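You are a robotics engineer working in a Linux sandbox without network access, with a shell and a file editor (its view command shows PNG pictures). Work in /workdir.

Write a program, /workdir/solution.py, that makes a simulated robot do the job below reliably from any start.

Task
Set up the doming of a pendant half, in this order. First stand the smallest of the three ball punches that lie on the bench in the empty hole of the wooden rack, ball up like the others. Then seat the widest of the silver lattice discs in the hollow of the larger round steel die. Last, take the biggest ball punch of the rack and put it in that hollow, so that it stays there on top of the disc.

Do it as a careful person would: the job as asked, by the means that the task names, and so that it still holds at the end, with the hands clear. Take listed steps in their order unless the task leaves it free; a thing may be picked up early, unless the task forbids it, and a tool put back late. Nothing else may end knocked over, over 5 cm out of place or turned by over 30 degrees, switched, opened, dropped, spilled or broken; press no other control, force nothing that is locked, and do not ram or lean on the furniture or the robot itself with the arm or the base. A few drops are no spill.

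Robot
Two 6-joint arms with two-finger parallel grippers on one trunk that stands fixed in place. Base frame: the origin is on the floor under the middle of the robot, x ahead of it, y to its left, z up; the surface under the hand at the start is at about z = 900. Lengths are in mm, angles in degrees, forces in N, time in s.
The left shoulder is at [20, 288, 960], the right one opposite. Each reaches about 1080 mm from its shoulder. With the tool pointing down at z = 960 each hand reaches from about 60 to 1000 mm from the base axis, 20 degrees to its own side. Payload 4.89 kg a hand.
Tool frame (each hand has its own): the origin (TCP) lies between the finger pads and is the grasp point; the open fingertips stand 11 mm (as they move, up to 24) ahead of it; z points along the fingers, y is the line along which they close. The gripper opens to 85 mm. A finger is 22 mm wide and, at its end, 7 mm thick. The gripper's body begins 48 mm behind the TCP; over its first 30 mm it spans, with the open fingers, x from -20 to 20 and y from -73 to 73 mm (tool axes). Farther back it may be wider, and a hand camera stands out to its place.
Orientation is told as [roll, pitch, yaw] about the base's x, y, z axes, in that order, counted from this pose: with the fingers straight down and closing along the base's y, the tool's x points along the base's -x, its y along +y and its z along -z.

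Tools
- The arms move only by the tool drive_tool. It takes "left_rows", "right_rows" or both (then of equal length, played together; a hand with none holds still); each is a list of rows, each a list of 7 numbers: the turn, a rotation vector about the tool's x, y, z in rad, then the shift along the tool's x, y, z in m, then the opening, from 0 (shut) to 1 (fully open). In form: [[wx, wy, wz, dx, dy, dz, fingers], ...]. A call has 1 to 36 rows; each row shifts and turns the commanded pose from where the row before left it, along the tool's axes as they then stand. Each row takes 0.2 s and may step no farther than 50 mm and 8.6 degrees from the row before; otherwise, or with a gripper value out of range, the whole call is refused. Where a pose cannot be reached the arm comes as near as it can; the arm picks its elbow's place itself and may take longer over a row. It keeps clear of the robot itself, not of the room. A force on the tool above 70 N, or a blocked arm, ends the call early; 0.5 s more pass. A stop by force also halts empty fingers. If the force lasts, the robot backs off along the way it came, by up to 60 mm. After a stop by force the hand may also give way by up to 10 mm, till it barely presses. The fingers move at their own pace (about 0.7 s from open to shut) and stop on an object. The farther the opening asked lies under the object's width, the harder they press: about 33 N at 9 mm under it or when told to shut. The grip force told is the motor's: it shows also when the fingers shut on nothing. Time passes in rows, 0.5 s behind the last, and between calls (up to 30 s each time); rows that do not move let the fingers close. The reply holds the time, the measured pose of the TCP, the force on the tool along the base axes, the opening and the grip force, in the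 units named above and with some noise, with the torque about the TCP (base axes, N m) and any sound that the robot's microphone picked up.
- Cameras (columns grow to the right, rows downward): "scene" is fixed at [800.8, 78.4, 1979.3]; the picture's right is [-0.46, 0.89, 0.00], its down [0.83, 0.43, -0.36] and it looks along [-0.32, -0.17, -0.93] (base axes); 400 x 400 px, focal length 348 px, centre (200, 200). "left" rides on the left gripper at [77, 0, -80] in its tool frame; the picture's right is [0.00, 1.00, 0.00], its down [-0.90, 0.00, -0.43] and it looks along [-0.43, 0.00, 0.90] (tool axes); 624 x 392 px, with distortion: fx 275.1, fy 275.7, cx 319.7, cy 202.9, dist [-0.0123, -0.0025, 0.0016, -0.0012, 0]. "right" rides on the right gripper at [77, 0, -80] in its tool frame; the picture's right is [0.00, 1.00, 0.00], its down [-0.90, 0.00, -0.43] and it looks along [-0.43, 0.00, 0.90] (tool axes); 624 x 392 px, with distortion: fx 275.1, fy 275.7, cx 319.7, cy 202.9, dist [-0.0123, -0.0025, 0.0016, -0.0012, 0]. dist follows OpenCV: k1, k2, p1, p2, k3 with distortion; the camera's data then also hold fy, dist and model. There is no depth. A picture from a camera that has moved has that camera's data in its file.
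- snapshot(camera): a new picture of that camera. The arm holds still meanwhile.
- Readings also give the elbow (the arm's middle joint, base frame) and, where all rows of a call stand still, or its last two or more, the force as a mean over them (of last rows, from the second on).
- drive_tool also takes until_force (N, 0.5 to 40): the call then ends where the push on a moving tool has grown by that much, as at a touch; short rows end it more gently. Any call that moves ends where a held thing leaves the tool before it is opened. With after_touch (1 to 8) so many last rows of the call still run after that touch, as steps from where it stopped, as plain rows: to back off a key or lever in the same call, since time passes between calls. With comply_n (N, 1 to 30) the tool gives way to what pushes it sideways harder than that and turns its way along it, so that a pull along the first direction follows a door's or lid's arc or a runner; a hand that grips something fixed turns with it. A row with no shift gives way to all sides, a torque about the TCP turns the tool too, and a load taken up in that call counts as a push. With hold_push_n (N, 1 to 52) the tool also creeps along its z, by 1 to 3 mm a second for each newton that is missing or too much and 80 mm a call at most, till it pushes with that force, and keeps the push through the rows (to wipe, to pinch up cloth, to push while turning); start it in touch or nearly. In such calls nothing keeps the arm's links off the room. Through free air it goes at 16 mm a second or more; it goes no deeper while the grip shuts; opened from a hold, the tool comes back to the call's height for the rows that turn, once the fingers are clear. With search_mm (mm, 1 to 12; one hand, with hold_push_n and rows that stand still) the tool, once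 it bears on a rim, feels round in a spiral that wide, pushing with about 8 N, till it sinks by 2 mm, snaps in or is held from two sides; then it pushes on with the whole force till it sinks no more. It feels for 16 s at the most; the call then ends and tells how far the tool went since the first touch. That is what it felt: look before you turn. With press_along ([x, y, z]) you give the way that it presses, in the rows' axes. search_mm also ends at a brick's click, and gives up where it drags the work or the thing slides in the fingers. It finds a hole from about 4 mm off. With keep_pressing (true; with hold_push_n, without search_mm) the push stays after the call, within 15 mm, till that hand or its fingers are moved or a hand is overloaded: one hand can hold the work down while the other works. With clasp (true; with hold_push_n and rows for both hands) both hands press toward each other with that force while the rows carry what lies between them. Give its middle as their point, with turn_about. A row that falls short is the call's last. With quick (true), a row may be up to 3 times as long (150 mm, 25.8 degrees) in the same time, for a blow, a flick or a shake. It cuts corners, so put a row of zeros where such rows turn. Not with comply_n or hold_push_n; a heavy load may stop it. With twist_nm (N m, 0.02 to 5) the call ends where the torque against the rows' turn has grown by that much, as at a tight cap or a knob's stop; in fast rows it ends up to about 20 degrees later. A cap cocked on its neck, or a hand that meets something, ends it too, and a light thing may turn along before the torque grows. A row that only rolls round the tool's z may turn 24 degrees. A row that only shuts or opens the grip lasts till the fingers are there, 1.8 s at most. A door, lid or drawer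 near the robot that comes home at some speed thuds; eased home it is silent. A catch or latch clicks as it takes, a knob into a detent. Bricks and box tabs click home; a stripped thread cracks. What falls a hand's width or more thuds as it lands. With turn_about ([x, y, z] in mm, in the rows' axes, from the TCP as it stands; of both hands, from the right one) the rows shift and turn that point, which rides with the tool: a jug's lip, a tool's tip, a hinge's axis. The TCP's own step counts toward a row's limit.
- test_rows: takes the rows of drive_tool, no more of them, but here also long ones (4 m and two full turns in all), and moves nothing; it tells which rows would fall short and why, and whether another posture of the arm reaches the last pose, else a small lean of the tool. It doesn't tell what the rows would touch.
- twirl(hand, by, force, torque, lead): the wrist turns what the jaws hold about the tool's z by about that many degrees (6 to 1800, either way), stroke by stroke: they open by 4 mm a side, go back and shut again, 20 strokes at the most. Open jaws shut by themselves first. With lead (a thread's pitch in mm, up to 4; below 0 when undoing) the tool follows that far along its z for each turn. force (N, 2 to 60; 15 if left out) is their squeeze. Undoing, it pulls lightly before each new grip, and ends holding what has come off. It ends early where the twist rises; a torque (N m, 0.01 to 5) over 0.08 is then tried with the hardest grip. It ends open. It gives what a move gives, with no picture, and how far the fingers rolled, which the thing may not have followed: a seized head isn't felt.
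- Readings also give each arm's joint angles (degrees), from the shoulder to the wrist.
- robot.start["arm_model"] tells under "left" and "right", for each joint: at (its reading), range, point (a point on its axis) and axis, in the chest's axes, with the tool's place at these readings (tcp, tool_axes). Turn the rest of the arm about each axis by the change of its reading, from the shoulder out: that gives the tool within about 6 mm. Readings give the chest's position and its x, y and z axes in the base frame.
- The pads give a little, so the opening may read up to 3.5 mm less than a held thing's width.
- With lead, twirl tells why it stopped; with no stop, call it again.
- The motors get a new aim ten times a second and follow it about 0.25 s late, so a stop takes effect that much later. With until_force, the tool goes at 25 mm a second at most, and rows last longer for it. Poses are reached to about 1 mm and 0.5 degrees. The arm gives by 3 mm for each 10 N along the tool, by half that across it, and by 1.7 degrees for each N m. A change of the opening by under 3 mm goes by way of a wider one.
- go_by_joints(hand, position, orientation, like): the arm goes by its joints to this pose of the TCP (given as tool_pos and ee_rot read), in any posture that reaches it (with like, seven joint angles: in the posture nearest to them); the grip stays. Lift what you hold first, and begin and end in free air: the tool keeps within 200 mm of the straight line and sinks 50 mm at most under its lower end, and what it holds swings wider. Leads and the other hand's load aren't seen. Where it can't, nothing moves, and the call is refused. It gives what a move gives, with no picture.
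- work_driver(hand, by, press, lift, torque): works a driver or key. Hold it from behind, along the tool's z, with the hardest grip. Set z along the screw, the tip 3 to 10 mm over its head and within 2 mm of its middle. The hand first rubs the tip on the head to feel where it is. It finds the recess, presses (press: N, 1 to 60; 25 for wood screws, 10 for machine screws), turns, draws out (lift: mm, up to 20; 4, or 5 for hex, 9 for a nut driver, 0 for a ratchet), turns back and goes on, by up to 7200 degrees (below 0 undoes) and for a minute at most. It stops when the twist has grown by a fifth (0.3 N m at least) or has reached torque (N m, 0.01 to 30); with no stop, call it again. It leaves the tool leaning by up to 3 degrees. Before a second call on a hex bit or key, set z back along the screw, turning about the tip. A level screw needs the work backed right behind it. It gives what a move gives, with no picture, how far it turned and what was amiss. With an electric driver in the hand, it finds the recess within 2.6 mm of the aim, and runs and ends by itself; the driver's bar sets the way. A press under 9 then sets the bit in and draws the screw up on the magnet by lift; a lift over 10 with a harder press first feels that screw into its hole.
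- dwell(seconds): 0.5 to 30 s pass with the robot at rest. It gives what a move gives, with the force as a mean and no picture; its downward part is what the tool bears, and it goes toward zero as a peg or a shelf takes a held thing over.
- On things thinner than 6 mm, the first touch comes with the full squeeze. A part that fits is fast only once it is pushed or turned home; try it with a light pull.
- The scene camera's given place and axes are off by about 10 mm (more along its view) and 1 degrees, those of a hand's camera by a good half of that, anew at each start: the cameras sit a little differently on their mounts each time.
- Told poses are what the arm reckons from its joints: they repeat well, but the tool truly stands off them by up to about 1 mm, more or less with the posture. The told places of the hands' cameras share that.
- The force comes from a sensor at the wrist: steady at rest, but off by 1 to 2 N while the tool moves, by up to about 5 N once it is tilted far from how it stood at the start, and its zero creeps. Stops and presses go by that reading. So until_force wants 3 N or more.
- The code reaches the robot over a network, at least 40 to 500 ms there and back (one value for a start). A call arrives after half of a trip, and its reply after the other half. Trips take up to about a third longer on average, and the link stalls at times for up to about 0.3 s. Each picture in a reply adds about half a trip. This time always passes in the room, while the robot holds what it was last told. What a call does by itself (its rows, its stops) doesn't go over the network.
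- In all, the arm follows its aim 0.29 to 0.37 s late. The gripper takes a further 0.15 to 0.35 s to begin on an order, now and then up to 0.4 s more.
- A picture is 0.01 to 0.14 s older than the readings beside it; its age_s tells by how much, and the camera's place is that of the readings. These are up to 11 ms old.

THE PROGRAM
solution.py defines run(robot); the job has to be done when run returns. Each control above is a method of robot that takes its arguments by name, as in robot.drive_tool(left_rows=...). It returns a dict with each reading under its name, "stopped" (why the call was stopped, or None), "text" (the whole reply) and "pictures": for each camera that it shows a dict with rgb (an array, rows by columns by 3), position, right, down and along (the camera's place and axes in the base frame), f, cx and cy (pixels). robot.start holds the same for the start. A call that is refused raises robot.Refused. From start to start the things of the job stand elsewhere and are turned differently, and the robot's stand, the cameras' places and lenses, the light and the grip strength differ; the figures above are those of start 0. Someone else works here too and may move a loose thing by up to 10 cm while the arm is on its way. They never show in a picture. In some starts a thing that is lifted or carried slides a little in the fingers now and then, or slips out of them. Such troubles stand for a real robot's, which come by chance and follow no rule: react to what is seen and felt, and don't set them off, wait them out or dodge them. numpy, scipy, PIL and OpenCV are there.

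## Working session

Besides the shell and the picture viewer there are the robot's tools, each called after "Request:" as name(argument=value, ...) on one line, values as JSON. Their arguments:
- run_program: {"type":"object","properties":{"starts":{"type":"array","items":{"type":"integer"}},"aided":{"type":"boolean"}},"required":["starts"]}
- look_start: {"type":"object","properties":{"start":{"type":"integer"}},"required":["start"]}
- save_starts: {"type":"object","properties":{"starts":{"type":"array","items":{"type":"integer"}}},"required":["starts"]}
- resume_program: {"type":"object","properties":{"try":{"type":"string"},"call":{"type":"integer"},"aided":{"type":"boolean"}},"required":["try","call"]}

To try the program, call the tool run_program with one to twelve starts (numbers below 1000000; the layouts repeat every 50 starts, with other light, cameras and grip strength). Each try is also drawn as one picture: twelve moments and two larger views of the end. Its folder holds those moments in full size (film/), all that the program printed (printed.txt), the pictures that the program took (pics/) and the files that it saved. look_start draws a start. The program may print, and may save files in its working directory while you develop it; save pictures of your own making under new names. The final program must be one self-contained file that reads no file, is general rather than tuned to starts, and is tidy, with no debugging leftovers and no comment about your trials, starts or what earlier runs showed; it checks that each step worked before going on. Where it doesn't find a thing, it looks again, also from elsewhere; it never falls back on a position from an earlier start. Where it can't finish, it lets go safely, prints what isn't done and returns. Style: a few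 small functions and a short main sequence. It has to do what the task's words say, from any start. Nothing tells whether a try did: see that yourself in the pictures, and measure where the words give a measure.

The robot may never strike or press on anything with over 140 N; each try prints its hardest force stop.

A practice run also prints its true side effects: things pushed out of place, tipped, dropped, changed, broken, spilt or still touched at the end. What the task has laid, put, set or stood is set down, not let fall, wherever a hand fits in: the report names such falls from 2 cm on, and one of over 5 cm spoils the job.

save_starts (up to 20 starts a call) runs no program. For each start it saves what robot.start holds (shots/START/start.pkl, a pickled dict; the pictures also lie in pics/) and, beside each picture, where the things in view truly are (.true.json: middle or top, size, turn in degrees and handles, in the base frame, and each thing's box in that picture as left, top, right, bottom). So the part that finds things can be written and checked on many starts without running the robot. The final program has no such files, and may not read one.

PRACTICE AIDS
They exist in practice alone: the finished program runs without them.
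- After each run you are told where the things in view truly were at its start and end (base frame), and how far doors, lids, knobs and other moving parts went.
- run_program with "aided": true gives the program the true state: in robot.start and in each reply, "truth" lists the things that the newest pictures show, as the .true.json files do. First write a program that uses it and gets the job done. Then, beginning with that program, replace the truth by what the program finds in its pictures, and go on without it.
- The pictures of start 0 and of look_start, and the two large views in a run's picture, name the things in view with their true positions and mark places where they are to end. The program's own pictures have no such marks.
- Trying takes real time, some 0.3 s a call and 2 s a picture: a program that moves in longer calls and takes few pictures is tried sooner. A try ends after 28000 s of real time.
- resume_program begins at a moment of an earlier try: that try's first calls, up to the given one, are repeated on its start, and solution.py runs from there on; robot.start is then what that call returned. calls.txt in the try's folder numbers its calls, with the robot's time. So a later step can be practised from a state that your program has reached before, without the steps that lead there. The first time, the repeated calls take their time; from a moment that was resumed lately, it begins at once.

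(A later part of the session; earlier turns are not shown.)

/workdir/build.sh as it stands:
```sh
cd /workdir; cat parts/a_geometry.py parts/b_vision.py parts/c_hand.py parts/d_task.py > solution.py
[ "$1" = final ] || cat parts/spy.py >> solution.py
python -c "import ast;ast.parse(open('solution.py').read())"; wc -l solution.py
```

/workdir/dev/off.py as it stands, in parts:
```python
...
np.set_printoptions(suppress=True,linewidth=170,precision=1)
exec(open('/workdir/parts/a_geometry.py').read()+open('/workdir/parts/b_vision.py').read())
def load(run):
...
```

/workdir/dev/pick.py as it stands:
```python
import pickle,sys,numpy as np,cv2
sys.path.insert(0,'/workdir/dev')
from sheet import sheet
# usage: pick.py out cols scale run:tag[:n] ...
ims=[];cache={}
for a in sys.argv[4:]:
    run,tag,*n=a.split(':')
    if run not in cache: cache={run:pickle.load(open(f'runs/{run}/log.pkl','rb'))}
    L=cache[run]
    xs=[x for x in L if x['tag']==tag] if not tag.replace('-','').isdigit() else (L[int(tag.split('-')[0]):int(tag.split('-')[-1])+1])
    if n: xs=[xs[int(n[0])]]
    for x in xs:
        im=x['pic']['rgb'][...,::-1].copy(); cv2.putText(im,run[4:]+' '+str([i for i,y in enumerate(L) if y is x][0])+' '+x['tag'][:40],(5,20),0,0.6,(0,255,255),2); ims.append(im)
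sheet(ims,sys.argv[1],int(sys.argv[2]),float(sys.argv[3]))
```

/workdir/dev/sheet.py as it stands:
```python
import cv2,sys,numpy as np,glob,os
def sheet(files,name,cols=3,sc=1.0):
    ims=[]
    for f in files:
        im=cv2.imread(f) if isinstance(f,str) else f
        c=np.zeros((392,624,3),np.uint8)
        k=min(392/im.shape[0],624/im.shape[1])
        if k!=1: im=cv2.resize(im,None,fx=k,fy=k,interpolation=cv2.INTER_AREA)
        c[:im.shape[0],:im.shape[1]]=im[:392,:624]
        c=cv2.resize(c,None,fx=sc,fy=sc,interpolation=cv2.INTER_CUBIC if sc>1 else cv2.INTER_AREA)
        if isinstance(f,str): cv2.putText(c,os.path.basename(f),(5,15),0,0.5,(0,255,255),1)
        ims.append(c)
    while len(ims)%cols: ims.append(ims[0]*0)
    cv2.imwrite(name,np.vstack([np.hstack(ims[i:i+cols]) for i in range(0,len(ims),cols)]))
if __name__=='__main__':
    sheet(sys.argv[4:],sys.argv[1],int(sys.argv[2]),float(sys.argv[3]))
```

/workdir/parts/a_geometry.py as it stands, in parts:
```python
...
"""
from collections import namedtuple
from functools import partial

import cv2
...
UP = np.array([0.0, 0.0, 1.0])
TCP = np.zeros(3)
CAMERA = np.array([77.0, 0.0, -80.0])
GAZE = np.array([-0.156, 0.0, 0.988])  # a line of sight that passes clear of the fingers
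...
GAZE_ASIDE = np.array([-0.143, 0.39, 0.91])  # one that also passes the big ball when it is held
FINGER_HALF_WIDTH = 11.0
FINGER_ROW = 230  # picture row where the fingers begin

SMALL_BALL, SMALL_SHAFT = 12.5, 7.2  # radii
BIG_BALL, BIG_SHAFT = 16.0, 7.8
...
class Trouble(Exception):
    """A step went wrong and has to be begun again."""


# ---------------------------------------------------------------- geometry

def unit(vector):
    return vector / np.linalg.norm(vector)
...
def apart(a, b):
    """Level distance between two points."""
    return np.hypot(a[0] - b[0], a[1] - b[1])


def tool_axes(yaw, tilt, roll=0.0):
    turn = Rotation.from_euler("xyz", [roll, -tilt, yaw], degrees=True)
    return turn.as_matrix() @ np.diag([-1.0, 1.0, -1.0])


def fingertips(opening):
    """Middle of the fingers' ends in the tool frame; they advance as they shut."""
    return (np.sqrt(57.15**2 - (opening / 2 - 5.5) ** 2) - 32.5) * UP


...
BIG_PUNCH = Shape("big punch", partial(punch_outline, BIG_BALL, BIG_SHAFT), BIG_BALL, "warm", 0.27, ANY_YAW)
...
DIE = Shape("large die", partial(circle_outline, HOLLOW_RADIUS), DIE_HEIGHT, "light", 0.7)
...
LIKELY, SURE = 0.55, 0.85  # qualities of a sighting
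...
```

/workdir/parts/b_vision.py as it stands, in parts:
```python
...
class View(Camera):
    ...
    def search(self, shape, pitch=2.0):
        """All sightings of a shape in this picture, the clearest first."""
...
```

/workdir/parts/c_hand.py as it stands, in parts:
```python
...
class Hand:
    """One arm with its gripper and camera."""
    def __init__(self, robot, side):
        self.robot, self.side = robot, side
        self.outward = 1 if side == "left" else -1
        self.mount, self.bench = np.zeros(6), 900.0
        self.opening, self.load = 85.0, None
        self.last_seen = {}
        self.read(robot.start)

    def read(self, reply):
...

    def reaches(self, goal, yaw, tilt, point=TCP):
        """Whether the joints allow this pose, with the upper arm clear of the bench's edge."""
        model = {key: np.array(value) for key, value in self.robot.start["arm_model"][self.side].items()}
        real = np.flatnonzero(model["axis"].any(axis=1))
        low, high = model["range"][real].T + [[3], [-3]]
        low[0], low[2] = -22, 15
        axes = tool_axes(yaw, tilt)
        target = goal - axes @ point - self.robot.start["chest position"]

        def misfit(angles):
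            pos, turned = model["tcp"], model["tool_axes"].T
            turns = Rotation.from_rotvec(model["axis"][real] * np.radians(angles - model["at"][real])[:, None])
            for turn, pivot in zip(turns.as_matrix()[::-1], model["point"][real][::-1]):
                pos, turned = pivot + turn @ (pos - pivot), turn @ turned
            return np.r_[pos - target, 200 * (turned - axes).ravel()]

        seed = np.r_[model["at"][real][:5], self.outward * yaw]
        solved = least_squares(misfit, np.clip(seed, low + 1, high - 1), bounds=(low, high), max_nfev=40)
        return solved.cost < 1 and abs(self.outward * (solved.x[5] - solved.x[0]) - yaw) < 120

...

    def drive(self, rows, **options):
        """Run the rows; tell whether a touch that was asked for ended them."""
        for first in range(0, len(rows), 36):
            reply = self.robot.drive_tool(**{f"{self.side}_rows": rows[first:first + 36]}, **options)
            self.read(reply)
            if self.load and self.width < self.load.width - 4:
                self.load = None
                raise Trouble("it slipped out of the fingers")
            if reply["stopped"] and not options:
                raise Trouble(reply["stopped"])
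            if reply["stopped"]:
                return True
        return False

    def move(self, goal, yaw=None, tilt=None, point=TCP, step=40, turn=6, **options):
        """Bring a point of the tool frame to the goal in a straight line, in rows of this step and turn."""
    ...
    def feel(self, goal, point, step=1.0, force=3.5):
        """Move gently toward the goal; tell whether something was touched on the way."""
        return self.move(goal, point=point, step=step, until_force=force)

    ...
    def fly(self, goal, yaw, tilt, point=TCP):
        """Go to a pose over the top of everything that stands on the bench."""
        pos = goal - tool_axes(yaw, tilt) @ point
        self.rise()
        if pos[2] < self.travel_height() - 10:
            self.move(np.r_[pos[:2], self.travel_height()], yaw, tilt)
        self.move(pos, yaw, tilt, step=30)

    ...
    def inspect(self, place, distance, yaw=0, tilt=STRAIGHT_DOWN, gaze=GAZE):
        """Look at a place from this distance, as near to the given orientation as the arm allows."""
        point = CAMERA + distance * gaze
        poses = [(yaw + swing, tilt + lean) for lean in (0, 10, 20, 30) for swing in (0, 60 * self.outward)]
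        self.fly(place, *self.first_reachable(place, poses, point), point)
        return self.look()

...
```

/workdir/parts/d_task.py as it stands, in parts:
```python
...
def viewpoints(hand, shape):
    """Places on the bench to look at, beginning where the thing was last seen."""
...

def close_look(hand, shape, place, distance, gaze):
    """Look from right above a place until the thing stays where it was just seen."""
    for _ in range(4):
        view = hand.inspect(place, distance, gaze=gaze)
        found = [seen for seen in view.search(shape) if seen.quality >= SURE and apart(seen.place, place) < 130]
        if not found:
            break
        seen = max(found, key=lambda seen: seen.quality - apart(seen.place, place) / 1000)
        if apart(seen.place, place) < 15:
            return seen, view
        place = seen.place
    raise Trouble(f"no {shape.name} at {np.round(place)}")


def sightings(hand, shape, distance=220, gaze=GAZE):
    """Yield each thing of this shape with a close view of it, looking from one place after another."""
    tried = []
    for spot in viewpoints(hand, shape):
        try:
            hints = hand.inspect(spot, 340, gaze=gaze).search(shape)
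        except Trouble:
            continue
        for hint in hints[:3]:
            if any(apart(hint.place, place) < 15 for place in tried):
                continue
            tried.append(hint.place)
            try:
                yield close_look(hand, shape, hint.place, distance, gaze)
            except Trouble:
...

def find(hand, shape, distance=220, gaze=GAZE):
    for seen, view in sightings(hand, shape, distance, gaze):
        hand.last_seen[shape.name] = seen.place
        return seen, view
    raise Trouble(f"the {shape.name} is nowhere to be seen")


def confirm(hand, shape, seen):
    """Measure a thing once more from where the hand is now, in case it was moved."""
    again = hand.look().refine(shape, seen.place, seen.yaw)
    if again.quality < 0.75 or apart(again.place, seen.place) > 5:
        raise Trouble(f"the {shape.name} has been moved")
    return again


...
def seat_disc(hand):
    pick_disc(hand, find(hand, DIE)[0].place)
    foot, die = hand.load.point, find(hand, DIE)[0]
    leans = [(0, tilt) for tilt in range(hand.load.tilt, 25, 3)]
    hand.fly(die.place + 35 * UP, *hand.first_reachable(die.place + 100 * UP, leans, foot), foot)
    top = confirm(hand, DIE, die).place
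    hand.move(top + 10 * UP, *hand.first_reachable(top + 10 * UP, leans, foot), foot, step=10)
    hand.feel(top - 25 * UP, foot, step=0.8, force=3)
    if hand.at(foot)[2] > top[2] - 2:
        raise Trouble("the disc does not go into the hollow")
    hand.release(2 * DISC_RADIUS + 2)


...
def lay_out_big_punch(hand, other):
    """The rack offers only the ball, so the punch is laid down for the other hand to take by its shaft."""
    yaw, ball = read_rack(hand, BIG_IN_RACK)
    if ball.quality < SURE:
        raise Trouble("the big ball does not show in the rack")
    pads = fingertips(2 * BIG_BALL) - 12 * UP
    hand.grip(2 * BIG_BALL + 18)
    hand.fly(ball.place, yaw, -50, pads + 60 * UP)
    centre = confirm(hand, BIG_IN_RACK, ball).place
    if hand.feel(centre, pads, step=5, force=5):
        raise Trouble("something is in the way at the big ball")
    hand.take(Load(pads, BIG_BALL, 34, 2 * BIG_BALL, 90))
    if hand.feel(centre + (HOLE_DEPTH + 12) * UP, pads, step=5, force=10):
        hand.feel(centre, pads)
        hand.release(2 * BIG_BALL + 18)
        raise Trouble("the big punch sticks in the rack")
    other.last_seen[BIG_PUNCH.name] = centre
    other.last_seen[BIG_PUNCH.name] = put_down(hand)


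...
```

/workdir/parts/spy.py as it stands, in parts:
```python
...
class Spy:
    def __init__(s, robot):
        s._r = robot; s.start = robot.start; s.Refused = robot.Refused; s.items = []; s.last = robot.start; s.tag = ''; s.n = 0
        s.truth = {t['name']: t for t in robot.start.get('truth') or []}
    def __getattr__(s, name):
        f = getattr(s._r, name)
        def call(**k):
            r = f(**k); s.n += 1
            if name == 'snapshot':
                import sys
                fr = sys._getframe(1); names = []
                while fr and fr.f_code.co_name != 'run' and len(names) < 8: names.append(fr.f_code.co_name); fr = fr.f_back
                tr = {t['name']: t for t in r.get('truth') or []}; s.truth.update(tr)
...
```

```bash
cd /workdir && python - <<'E'
import pickle,numpy as np
L=pickle.load(open('runs/011_start6/log.pkl','rb'))
for i,x in enumerate(L):
    if i<24: continue
    s=x['side']; r=x['r']; t=x['truth'].get('part-formed pendant half',{})
    print(i,x['call'],x['tag'][:35].ljust(35),r[s+'_tool_pos'],r[s+'_ee_rot'],r[s+'_width'],r[s+'_grip_force'],{k:v for k,v in t.items() if k in('centre','turn','tilt','axes','turned','yaw')})
print(t)
E
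python dev/pick.py pics/a.png 4 0.7 011_start6:26-41; sed -n 105,165p runs/011_start6/calls.txt | tr '\n' ';'
```

```text
24 92 look<inspect<close_look             [673.1, 321.4, 1129.7] [-0.1, 8.8, 0.0] 32.0 0.1 {'centre': [544.0, -127.0, 902.0], 'yaw': -71.0, 'tilt': 0}
25 96 look<inspect<sightings              [544.0, -230.0, 1147.8] [-0.2, 9.1, -0.1] 85.0 0.1 {'centre': [544.0, -127.0, 902.0], 'yaw': -71.0, 'tilt': 0}
26 99 look<inspect<sightings              [703.9, -230.5, 1148.5] [0.2, 9.1, -0.1] 85.0 0.0 {'centre': [544.0, -127.0, 902.0], 'yaw': -71.0, 'tilt': 0}
27 102 look<inspect<close_look             [738.6, -255.8, 1102.6] [-0.3, 9.1, 0.4] 85.0 0.0 {'centre': [544.0, -127.0, 902.0], 'yaw': -71.0, 'tilt': 0}
28 105 look<inspect<sightings              [544.3, -229.9, 1147.9] [0.2, 9.0, -0.1] 85.0 0.1 {'centre': [544.0, -127.0, 902.0], 'yaw': -71.0, 'tilt': 0}
29 109 look<inspect<close_look             [608.6, -126.6, 1032.4] [0.1, 8.6, -0.1] 85.0 0.1 {'centre': [544.0, -127.0, 902.0], 'yaw': -71.0, 'tilt': 0}
30 113 look<inspect<find_disc              [542.5, -127.6, 1048.5] [-0.4, -17.7, 0.1] 85.0 0.1 {'centre': [544.0, -127.0, 902.0], 'yaw': -71.0, 'tilt': 0}
31 118 look<confirm<pick_disc              [541.9, -127.0, 974.8] [-0.2, -4.6, 0.0] 50.3 0.1 {'centre': [544.0, -127.0, 902.0], 'yaw': -71.0, 'tilt': 0}
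32 128 look<inspect<sightings              [739.0, -254.7, 1148.8] [-0.3, 8.8, 0.1] 47.6 0.0 {'centre': [588.0, -159.0, 902.0], 'yaw': -64.0, 'tilt': 0}
33 131 look<inspect<close_look             [738.4, -256.2, 1103.8] [0.1, 9.1, 0.1] 47.6 0.1 {'centre': [588.0, -159.0, 902.0], 'yaw': -64.0, 'tilt': 0}
34 134 look<inspect<sightings              [738.4, -255.8, 1147.6] [0.1, 9.1, 0.2] 47.6 0.1 {'centre': [588.0, -159.0, 902.0], 'yaw': -64.0, 'tilt': 0}
35 137 look<inspect<close_look             [738.8, -256.0, 1103.0] [0.0, 8.7, -0.4] 47.6 0.0 {'centre': [588.0, -159.0, 902.0], 'yaw': -64.0, 'tilt': 0}
36 140 look<inspect<sightings              [608.1, -127.6, 1148.6] [0.0, 9.1, 0.1] 47.6 0.0 {'centre': [588.0, -159.0, 902.0], 'yaw': -64.0, 'tilt': 0}
37 144 look<inspect<close_look             [651.9, -158.7, 1033.5] [0.0, 9.1, 0.1] 47.6 0.1 {'centre': [588.0, -159.0, 902.0], 'yaw': -64.0, 'tilt': 0}
38 148 look<inspect<find_disc              [586.7, -159.8, 1048.3] [-0.1, -18.2, 0.1] 47.6 0.1 {'centre': [588.0, -159.0, 902.0], 'yaw': -64.0, 'tilt': 0}
39 153 look<confirm<pick_disc              [586.2, -158.6, 975.2] [-0.1, -5.1, 0.1] 49.5 0.1 {'centre': [588.0, -159.0, 902.0], 'yaw': -64.0, 'tilt': 0}
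40 161 look<inspect<sightings              [703.2, -230.1, 1147.7] [0.1, 8.8, 0.2] 32.0 0.1 {'centre': [588.0, -159.0, 902.0], 'yaw': -56.0, 'tilt': 0}
41 164 look<inspect<close_look             [738.4, -256.3, 1103.7] [0.1, 9.0, -0.3] 32.0 0.0 {'centre': [588.0, -159.0, 902.0], 'yaw': -56.0, 'tilt': 0}
{'name': 'part-formed pendant half', 'centre': [588.0, -159.0, 902.0], 'size': [41.0, 41.0, 5.0], 'yaw': -56.0, 'tilt': 0, 'foot_top_z': [900.0, 905.0]}
105 163.9 s snapshot;106 165.9 s drive_tool;107 166.9 s drive_tool;108 168.1 s dwell;109 168.3 s snapshot;110 169.6 s drive_tool;111 171.4 s drive_tool;112 172.6 s dwell;113 172.7 s snapshot;114 174.7 s drive_tool;115 176.1 s drive_tool;116 177.7 s drive_tool;117 178.9 s dwell;118 179.1 s snapshot;119 182.1 s drive_tool;120 185.7 s drive_tool;121 186.6 s drive_tool;122 188.2 s drive_tool;123 189.6 s drive_tool;124 190.8 s drive_tool;125 192.6 s drive_tool;126 195.2 s drive_tool;127 196.4 s dwell;128 196.5 s snapshot;129 198.0 s drive_tool;130 199.2 s dwell;131 199.4 s snapshot;132 200.8 s drive_tool;133 202.0 s dwell;134 202.1 s snapshot;135 203.5 s drive_tool;136 204.7 s dwell;137 205.0 s snapshot;138 207.3 s drive_tool;139 208.6 s dwell;140 208.8 s snapshot;141 210.5 s drive_tool;142 211.5 s drive_tool;143 212.6 s dwell;144 212.9 s snapshot;145 214.2 s drive_tool;146 215.9 s drive_tool;147 217.1 s dwell;148 217.3 s snapshot;149 219.2 s drive_tool;150 220.6 s drive_tool;151 221.9 s drive_tool;152 223.1 s dwell;153 223.3 s snapshot;154 226.2 s drive_tool;155 229.4 s drive_tool;156 230.3 s drive_tool;157 232.4 s drive_tool;158 235.1 s drive_tool;159 237.1 s drive_tool;160 238.3 s dwell;161 238.6 s snapshot;162 240.1 s drive_tool;163 241.3 s dwell;164 241.5 s snapshot;
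```

View /workdir/pics/a.png

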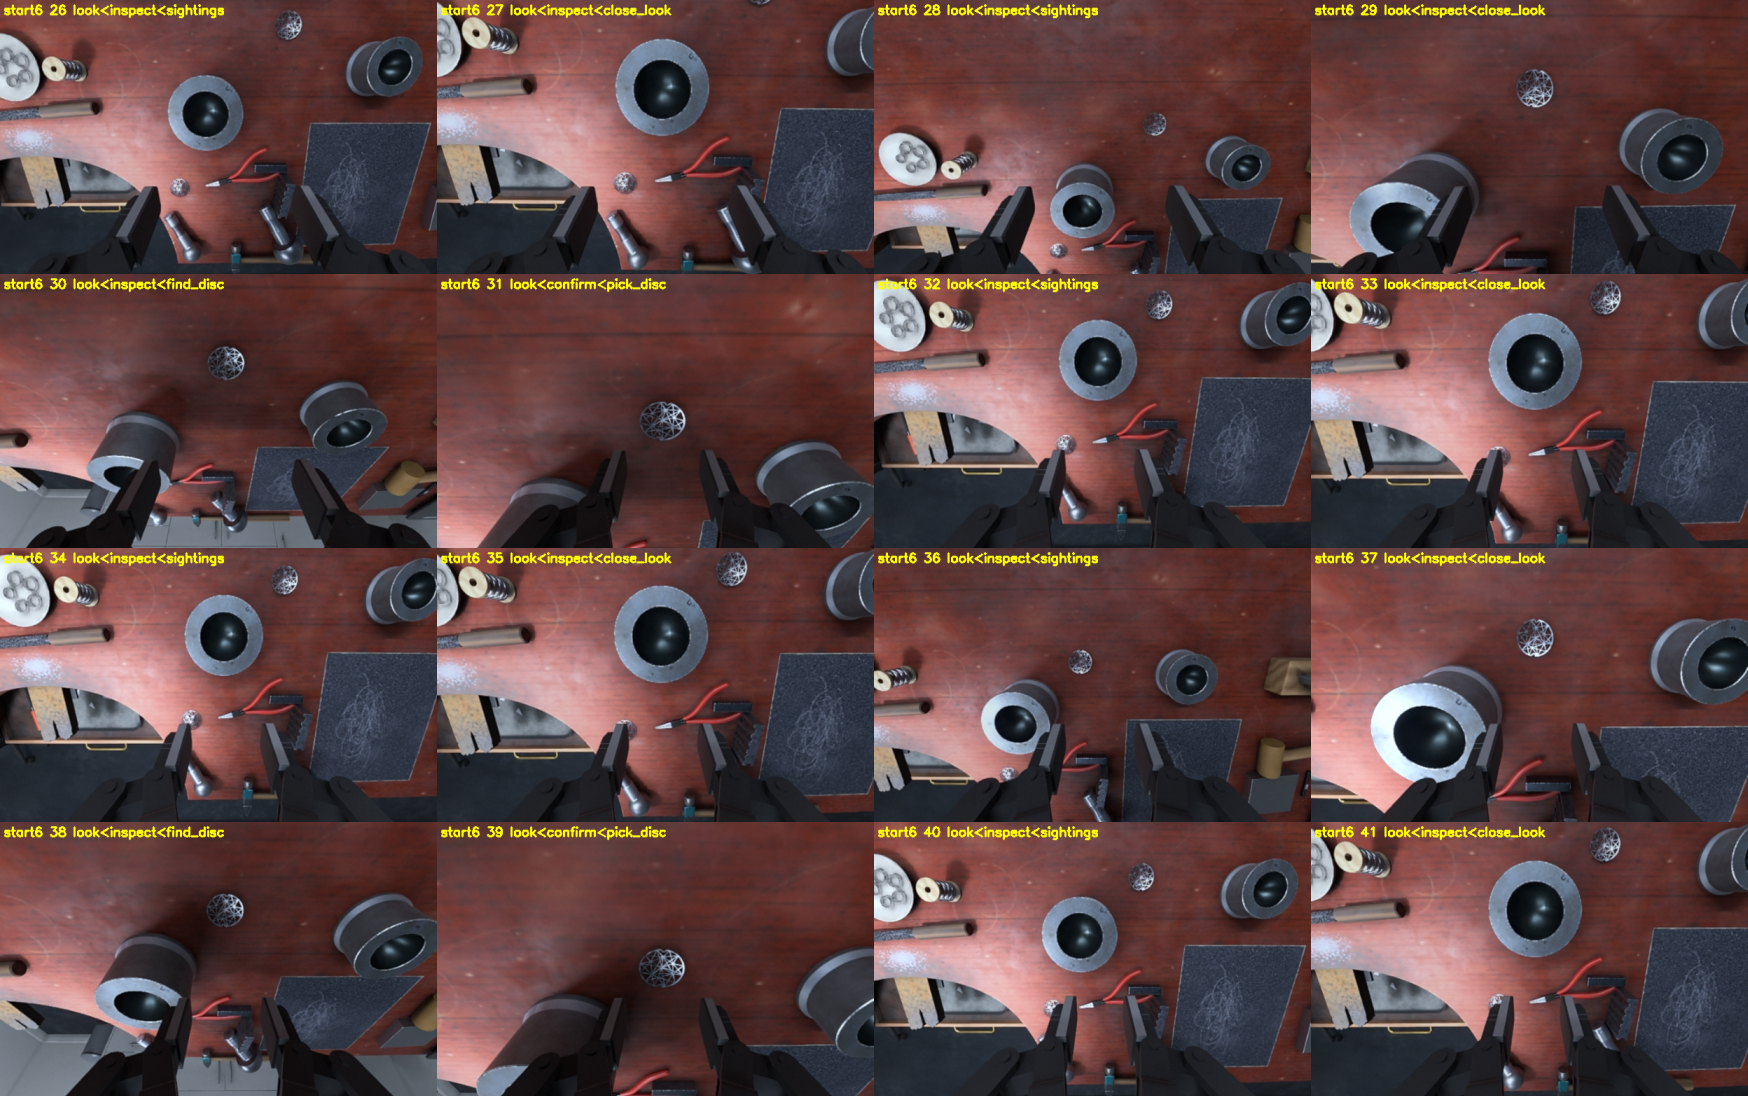

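```bash
cd /workdir && python - <<'E'
import re
def sub(f,a,b,n=1):
    s=open(f).read(); assert s.count(a)>=1,(f,a); open(f,'w').write(s.replace(a,b) if n==0 else s.replace(a,b,n))
A,B,C,D='parts/a_geometry.py','parts/b_vision.py','parts/c_hand.py','parts/d_task.py'
sub(A,'''from collections import namedtuple
''','''from collections import namedtuple
from contextlib import suppress
''')
sub(A,'''FINGER_ROW = 230  # picture row where the fingers begin
''','''FINGER_ROW = 230  # picture row where the fingers begin
LAMP_CORNER, LAMP_BERTH = np.array([725.0, -540.0]), 140.0  # a lamp hangs beyond and to the right of this
''')
sub(A,'''    """A step went wrong and has to be begun again."""
''','''    """A step went wrong and has to be begun again."""


class OutOfReach(Trouble):
    """No posture of the arm gets the hand to a place."""
''')
s=open(C).read()
i=s.index('    def reaches('); j=s.index('    def drive(')
s=s[:i]+'''    def skeleton(self, angles):
        """The places of the joints, with the TCP last, and the tool's axes at these joint angles."""
        points, axes = np.vstack([self.model["point"], self.model["tcp"]]), self.model["tool_axes"].T
        turns = Rotation.from_rotvec(self.model["axis"] * np.radians(angles - self.model["at"])[:, None]).as_matrix()
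        for joint in reversed(range(len(turns))):
            points[joint:] = points[joint] + (points[joint:] - points[joint]) @ turns[joint].T
            axes = turns[joint] @ axes
        return points + self.robot.start["chest position"], axes

    def reaches(self, goal, yaw, tilt, point=TCP):
        """Whether the joints allow this pose, with the arm clear of the bench's edge and of the lamp."""
        axes = tool_axes(yaw, tilt)

        def misfit(angles):
            points, turned = self.skeleton(angles)
            return np.r_[points[-1] + axes @ point - goal, 200 * (turned - axes).ravel(), angles[2]]

        low, high = self.model["range"].T + [[3], [-3]]
        low[0], low[2], high[2], low[3] = -22, -2, 2, 15
        seed = np.clip(np.r_[self.model["at"][:6], self.outward * yaw], low + 1, high - 1)
        solved = least_squares(misfit, seed, bounds=(low, high), max_nfev=40)
        from_lamp = np.maximum((LAMP_CORNER - self.skeleton(solved.x)[0][:, :2]) * [1, -1], 0)
        return (solved.cost < 1 and abs(self.outward * (solved.x[6] - solved.x[0]) - yaw) < 120
                and np.hypot(*from_lamp.T).min() > LAMP_BERTH)

    def first_reachable(self, goal, poses, point=TCP):
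        """The first (yaw, tilt) in which the hand can bring this point to the goal."""
        for yaw, tilt in poses:
            if self.reaches(goal, yaw, tilt, point):
                return yaw, tilt
        raise OutOfReach(f"the {self.side} hand cannot reach {np.round(goal)}")

'''+s[j:]
s=s.replace('''        self.mount, self.bench = np.zeros(6), 900.0
''','''        self.model = {key: np.array(value) for key, value in robot.start["arm_model"][side].items()}
        self.mount, self.bench = np.zeros(6), 900.0
''')
s=s.replace("for lean in (0, 10, 20, 30) for swing in (0, 60 * self.outward)]","for lean in range(0, 41, 5) for swing in (0, 45, -45)]")
open(C,'w').write(s)
E
cat > t12.py <<'E'
exec(open('dev/off.py').read()); exec(open('parts/c_hand.py').read())
class Rb: start=pickle.load(open('shots/5/start.pkl','rb'))
h=Hand(Rb,'right'); R=np.load('dev/layouts.npy')
def fr(goal,poses,point):
    try: return h.first_reachable(goal,poses,point)
    except Trouble: return None
def insp(p,d,yaw=0,tilt=-9,gaze=GAZE):
    return fr(p,[(yaw + swing, tilt + lean) for lean in range(0, 41, 5) for swing in (0, 45, -45)],CAMERA+d*gaze)
t=time.time()
for xy in sorted({tuple(r[5:7]) for r in R}):
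    p=np.r_[xy,974]; foot=fingertips(50)
    leans=[(y,t) for t in range(5,27,3) for y in (0,-45)]
    ball=np.array([55.,0,8.])
    print(xy,'far',insp(np.r_[xy,900],340),'look',insp(p,220),'aside',insp(p,220,gaze=GAZE_ASIDE),'disc hi',fr(p+100*UP,leans,foot),'lo',fr(p+10*UP,leans,foot),'big',fr(p+100*UP,[(y,42) for y in(-45,45,0,-90)],ball),h.reaches(p,-45,24,ball))
print(time.time()-t)
for r in R:
    p=np.r_[r[3:5],904]
    if p[1]>-280 and p[0]<690: continue
    print(r[0],p,'look',insp(p,220),'aslant',[insp(p,220,y,18) for y in(-90,0,90)],''.join('#' if h.reaches(p,y,5,fingertips(50)) and h.reaches(p+150*UP,y,5,fingertips(50)) else '.' for y in range(-150,151,30)))
for y in (230,0,380,-200):
    print([insp(np.array([x,-y,900.]),340) for x in (480,640,780,340)])
E
python t12.py
```

```text
(np.float64(593.0), np.float64(-345.0)) far (0, -9) look (0, -9) aside (-45, -9) disc hi (0, 5) lo (0, 5) big (-45, 42) True
(np.float64(609.0), np.float64(-258.0)) far (0, -9) look (0, -9) aside (0, -9) disc hi (0, 5) lo (0, 5) big (-45, 42) True
(np.float64(617.0), np.float64(-275.0)) far (0, -9) look (0, -9) aside (45, -9) disc hi (0, 5) lo (0, 5) big (-45, 42) True
(np.float64(635.0), np.float64(-306.0)) far (0, -9) look (0, -9) aside (-45, -9) disc hi (0, 5) lo (0, 5) big (-45, 42) True
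(np.float64(647.0), np.float64(-265.0)) far (0, -9) look (0, -9) aside (45, -9) disc hi (0, 5) lo (0, 5) big (-45, 42) True
(np.float64(652.0), np.float64(-361.0)) far (45, -9) look (45, -9) aside (-45, 6) disc hi (0, 5) lo (0, 5) big (-45, 42) True
(np.float64(675.0), np.float64(-256.0)) far (0, -9) look (0, -9) aside (45, -9) disc hi (0, 5) lo (0, 5) big (-45, 42) True
(np.float64(679.0), np.float64(-302.0)) far (45, -9) look (45, -9) aside (-45, -4) disc hi (0, 5) lo (0, 5) big (-45, 42) True
(np.float64(684.0), np.float64(-263.0)) far (0, -9) look (0, -9) aside (45, -9) disc hi (0, 5) lo (0, 5) big (-45, 42) True
(np.float64(685.0), np.float64(-194.0)) far (0, -9) look (0, -9) aside (45, -9) disc hi (0, 5) lo (0, 5) big (-45, 42) True
(np.float64(732.0), np.float64(-361.0)) far (0, 6) look (0, 11) aside (-45, 26) disc hi (0, 5) lo (0, 5) big (-45, 42) True
(np.float64(800.0), np.float64(-300.0)) far (0, 11) look (45, -4) aside (-45, 16) disc hi (-45, 8) lo (-45, 8) big (-45, 42) True
(np.float64(800.0), np.float64(-250.0)) far (0, 1) look (45, -4) aside (-45, 11) disc hi (0, 5) lo (0, 5) big (-45, 42) True
(np.float64(800.0), np.float64(-200.0)) far (0, 1) look (-45, -4) aside (45, 6) disc hi (0, 5) lo (0, 5) big (-45, 42) True
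(np.float64(850.0), np.float64(-300.0)) far (-45, 11) look (-45, 16) aside (-45, 21) disc hi (-45, 11) lo (-45, 11) big (-45, 42) True
(np.float64(850.0), np.float64(-250.0)) far (0, 6) look (0, 6) aside (-45, 16) disc hi (0, 5) lo (0, 5) big (-45, 42) True
(np.float64(850.0), np.float64(-200.0)) far (0, 6) look (0, 6) aside (-45, 6) disc hi (0, 5) lo (0, 5) big (-45, 42) True
(np.float64(900.0), np.float64(-300.0)) far (-45, 16) look (-45, 16) aside (-45, 26) disc hi (-45, 11) lo (-45, 11) big (-45, 42) True
(np.float64(900.0), np.float64(-250.0)) far (0, 11) look (0, 11) aside (-45, 16) disc hi (0, 8) lo (0, 5) big (-45, 42) True
(np.float64(900.0), np.float64(-200.0)) far (0, 11) look (0, 16) aside (-45, 6) disc hi (0, 8) lo (0, 5) big (-45, 42) True
5.051424503326416
3.0 [ 680. -309.  904.] look (45, -9) aslant [(-90, 18), (0, 18), (90, 18)] ###########
12.0 [ 714. -169.  904.] look (0, -9) aslant [(-90, 18), (0, 18), (90, 18)] ###########
17.0 [ 578. -391.  904.] look (0, -9) aslant [(-90, 18), (0, 18), (90, 18)] ###########
19.0 [ 552. -343.  904.] look (0, -9) aslant [(-90, 18), (0, 18), (90, 18)] ###########
20.0 [ 690. -207.  904.] look (0, -9) aslant [(-90, 18), (0, 18), (90, 18)] ###########
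21.0 [ 458. -308.  904.] look (0, -9) aslant [(-90, 18), (0, 18), (90, 18)] ###########
26.0 [ 437. -320.  904.] look (0, -9) aslant [(-90, 18), (0, 18), (90, 18)] ###########
30.0 [ 591. -398.  904.] look (0, -9) aslant [(-90, 18), (0, 18), (90, 18)] ###########
32.0 [ 703. -251.  904.] look (0, -9) aslant [(-90, 18), (0, 18), (90, 18)] ###########
34.0 [ 632. -395.  904.] look (45, -9) aslant [(-90, 18), (0, 18), (45, 18)] ###########
35.0 [ 525. -303.  904.] look (0, -9) aslant [(-90, 18), (0, 18), (90, 18)] ###########
36.0 [ 618. -291.  904.] look (0, -9) aslant [(-90, 18), (0, 18), (90, 18)] ###########
38.0 [ 619. -450.  904.] look (45, -9) aslant [(-90, 18), (0, 18), None] ..####.....
40.0 [ 596. -353.  904.] look (0, -9) aslant [(-90, 18), (0, 18), (90, 18)] ###########
41.0 [ 720. -149.  904.] look (0, -9) aslant [(-90, 18), (0, 18), (90, 18)] ###########
42.0 [ 560. -297.  904.] look (0, -9) aslant [(-90, 18), (0, 18), (90, 18)] ###########
44.0 [ 645. -307.  904.] look (45, -9) aslant [(-90, 18), (0, 18), (90, 18)] ###########
46.0 [ 536. -360.  904.] look (0, -9) aslant [(-90, 18), (0, 18), (90, 18)] ###########
48.0 [ 628. -372.  904.] look (45, -9) aslant [(-90, 18), (0, 18), (90, 18)] ###########
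49.0 [701. -84. 904.] look (0, -9) aslant [(-90, 18), (0, 18), (90, 18)] ###########
[(0, -9), (0, -9), (0, 1), (0, -9)]
[(0, -9), (-45, -9), (0, 11), (0, -9)]
[(0, -9), (45, -9), (0, 11), (0, -9)]
[(-45, -9), (0, 11), (45, 21), (0, -9)]
```

```bash
cd /workdir && python - <<'E'
def sub(f,a,b):
    s=open(f).read(); assert s.count(a)==1,(f,a,s.count(a)); open(f,'w').write(s.replace(a,b))
A,B,C,D='parts/a_geometry.py','parts/b_vision.py','parts/c_hand.py','parts/d_task.py'
s=open(D).read()
i=s.index('def close_look('); j=s.index('def find(hand')
s=s[:i]+'''def close_look(hand, shape, place, distance, gaze):
    """Look from right above a place until the thing stays where it was just seen; None if it is not there."""
    with suppress(OutOfReach):
        for _ in range(4):
            view = hand.inspect(place, distance, gaze=gaze)
            found = [seen for seen in view.search(shape) if seen.quality >= SURE and apart(seen.place, place) < 130]
            if not found:
                break
            seen = max(found, key=lambda seen: seen.quality - apart(seen.place, place) / 1000)
            if apart(seen.place, place) < 15:
                return seen, view
            place = seen.place
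    return None


def sightings(hand, shape, distance=220, gaze=GAZE):
    """Yield each thing of this shape with a close view of it, looking from one place after another."""
    tried = []
    for spot in viewpoints(hand, shape):
        with suppress(OutOfReach):
            for hint in hand.inspect(spot, 340, gaze=gaze).search(shape)[:3]:
                if all(apart(hint.place, place) > 15 for place in tried):
                    tried.append(hint.place)
                    if found := close_look(hand, shape, hint.place, distance, gaze):
                        yield found


'''+s[j:]
open(D,'w').write(s)
sub(D,"leans = [(0, tilt) for tilt in range(hand.load.tilt, 25, 3)]","leans = [(yaw, tilt) for tilt in range(hand.load.tilt, 25, 3) for yaw in (0, -45)]")
sub(D,'''    hand.fly(die.place + 35 * UP, *hand.first_reachable(die.place + 100 * UP, leans, foot), foot)
    top = confirm(hand, DIE, die).place
    hand.move(top + 10 * UP, *hand.first_reachable(top + 10 * UP, leans, foot), foot, step=10)
    hand.feel(top - 25 * UP, foot, step=0.8, force=3)
''','''    hand.fly(die.place + 35 * UP, *hand.first_reachable(die.place + 80 * UP, leans, foot), foot)
    top = confirm(hand, DIE, die).place
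    hand.feel(top + 8 * UP, foot, step=4) or hand.feel(top - 25 * UP, foot, step=0.8, force=3)
''')
sub(D,'''    other.last_seen[BIG_PUNCH.name] = centre
''','')
S='parts/spy.py'
sub(S,'''                s.last = r
''','''                s.last = r
                import sys
                fr = sys._getframe(1); names = []
                while fr and fr.f_code.co_name != 'run' and len(names) < 8: names.append(fr.f_code.co_name); fr = fr.f_back
                sd = 'left' if 'left_rows' in k else 'right' if 'right_rows' in k else None
                if sd:
                    opt = {a: b for a, b in k.items() if 'rows' not in a}
                    s.trace.write('%d t%.1f %s %s n%d %s pos %s rot %s F %s w %.1f g %.1f %s\\n' % (s.n, r['time'], sd, '<'.join(names[1:5]), len(k[sd + '_rows']), opt or '', r[sd + '_tool_pos'], r[sd + '_ee_rot'], r[sd + '_force'], r[sd + '_width'], r[sd + '_grip_force'], (r['stopped'] or '')[:110])); s.trace.flush()
''')
sub(S,"s.tag = ''; s.n = 0","s.tag = ''; s.n = 0; s.trace = open('trace.txt', 'w')")
E
sh build.sh
```

```text
817 solution.py
```

Request:
run_program(starts=[5,6], aided=true)

```text
start 5: the program ran to its end; ended at 368 s after 211 calls; force stops 0; side effects: none; picture: runs/013_start5/film.png
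truly, at the start (base frame, mm): small ball punch middle [380.0, 150.0, 910.0], turned -90.0 degrees; second rack hole top [510.0, 318.0, 908.0], turned -90.0 degrees; part-formed pendant half middle [573.0, -180.0, 902.0], turned 45.0 degrees; large doming die hollow top [800.0, -200.0, 943.0], turned -90.0 degrees; medium ball punch middle [510.0, 266.0, 955.0], turned -90.0 degrees; large doming die middle [800.0, -200.0, 937.0], turned -90.0 degrees; smaller ball punch middle [510.0, 370.0, 952.0], turned -90.0 degrees; medium doming die middle [510.0, 70.0, 926.0], turned -90.0 degrees; slim ball punch middle [510.0, 422.0, 951.0], turned -90.0 degrees; punch rack middle [510.0, 370.0, 920.0], turned -90.0 degrees; rawhide mallet middle [664.0, 380.0, 914.0], turned -82.0 degrees; smallest ball punch middle [510.0, 474.0, 950.0], turned -90.0 degrees; abrasive sheet middle [742.0, 93.0, 900.0], its own corners [[602.0, 208.0, 900.0], [602.0, -22.0, 901.0], [882.0, -22.0, 901.0], [882.0, 208.0, 900.0]], 100% lying open; steel bench block middle [775.0, 300.0, 910.0], turned -84.0 degrees; fineness stamp middle [760.0, 389.0, 903.0], turned -84.0 degrees; kitchen scale tare button middle [783.0, 448.0, 919.0], slid to -0.0 (shut 0.0, open 2.0)
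truly, at the end (base frame, mm): small ball punch middle [511.0, 318.0, 953.0], turned 179.0 degrees; second rack hole top [510.0, 318.0, 908.0], turned -90.0 degrees; part-formed pendant half middle [799.0, -205.0, 949.0], turned 44.0 degrees; large doming die hollow top [800.0, -200.0, 943.0], turned -90.0 degrees; medium ball punch middle [817.0, -214.0, 978.0], turned -142.0 degrees; large doming die middle [800.0, -200.0, 937.0], turned -90.0 degrees; smaller ball punch middle [510.0, 370.0, 952.0], turned -90.0 degrees; slim ball punch middle [510.0, 422.0, 951.0], turned -90.0 degrees; punch rack middle [510.0, 370.0, 920.0], turned -90.0 degrees; smallest ball punch middle [510.0, 474.0, 950.0], turned -90.0 degrees; binding wire spool middle [510.0, -425.0, 925.0], turned -90.0 degrees; silver ring middle [493.0, -513.0, 906.0], turned -90.0 degrees; silver ring middle [517.0, -513.0, 906.0], turned -90.0 degrees; hand file middle [580.0, -525.0, 911.0], turned -86.0 degrees; silver ring middle [485.0, -537.0, 906.0], turned -90.0 degrees; parts dish middle [505.0, -530.0, 909.0], turned -90.0 degrees
truly, parts that move: kitchen scale tare button slides from 0 (shut) to 2 (open) mm: -0 at the start, -0 to -0 on the way, -0 at the end; chain-nose pliers handle turns from 0 (shut) to 28 (open) degrees: 0 at the start, 0 to 0 on the way, 0 at the end
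calls 211 pictures 50 time 367.6

start 6: the program ran to its end; ended at 353 s after 211 calls; force stops 0; side effects: none; picture: runs/013_start6/film.png
truly, at the start (base frame, mm): small ball punch middle [480.0, 100.0, 910.0], turned -90.0 degrees; second rack hole top [610.0, 268.0, 908.0], turned -90.0 degrees; part-formed pendant half middle [544.0, -127.0, 902.0], turned -71.0 degrees; large doming die hollow top [675.0, -256.0, 943.0], turned -180.0 degrees; medium ball punch middle [610.0, 216.0, 955.0], turned -90.0 degrees; large doming die middle [675.0, -256.0, 937.0], turned -180.0 degrees; medium doming die middle [610.0, 20.0, 926.0], turned -90.0 degrees; binding wire spool middle [610.0, -475.0, 925.0], turned -90.0 degrees; chain-nose pliers handle middle [786.0, -195.0, 904.0], turned to 0.0 degrees (shut 0.0, open 28.0); blued steel bar middle [786.0, -142.0, 907.0], turned 89.0 degrees; chain-nose pliers middle [814.0, -196.0, 905.0], turned -76.0 degrees; swage block middle [832.0, -121.0, 926.0], turned 173.0 degrees; smaller ball punch middle [610.0, 320.0, 952.0], turned -90.0 degrees; finished pendant half middle [832.0, -319.0, 904.0], turned -80.0 degrees
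truly, at the end (base frame, mm): small ball punch middle [610.0, 267.0, 953.0], turned -168.0 degrees; second rack hole top [610.0, 268.0, 908.0], turned -90.0 degrees; part-formed pendant half middle [675.0, -258.0, 949.0], turned -81.0 degrees; large doming die hollow top [675.0, -256.0, 943.0], turned -180.0 degrees; medium ball punch middle [693.0, -272.0, 979.0], turned -134.0 degrees; large doming die middle [675.0, -256.0, 937.0], turned -180.0 degrees; smaller ball punch middle [610.0, 320.0, 952.0], turned -90.0 degrees; slim ball punch middle [610.0, 372.0, 951.0], turned -90.0 degrees; smallest ball punch middle [610.0, 424.0, 950.0], turned -90.0 degrees; punch rack middle [610.0, 320.0, 920.0], turned -90.0 degrees; binding wire spool middle [610.0, -475.0, 925.0], turned -90.0 degrees; silver ring middle [593.0, -563.0, 906.0], turned -90.0 degrees; silver ring middle [585.0, -587.0, 906.0], turned -90.0 degrees; silver ring middle [617.0, -563.0, 906.0], turned -90.0 degrees; parts dish middle [605.0, -580.0, 909.0], turned -90.0 degrees; hand file middle [680.0, -575.0, 911.0], turned -86.0 degrees
truly, parts that move: chain-nose pliers handle turns from 0 (shut) to 28 (open) degrees: 0 at the start, 0 to 0 on the way, 0 at the end; kitchen scale tare button slides from 0 (shut) to 2 (open) mm: -0 at the start, -0 to -0 on the way, -0 at the end
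calls 211 pictures 50 time 353.4
```

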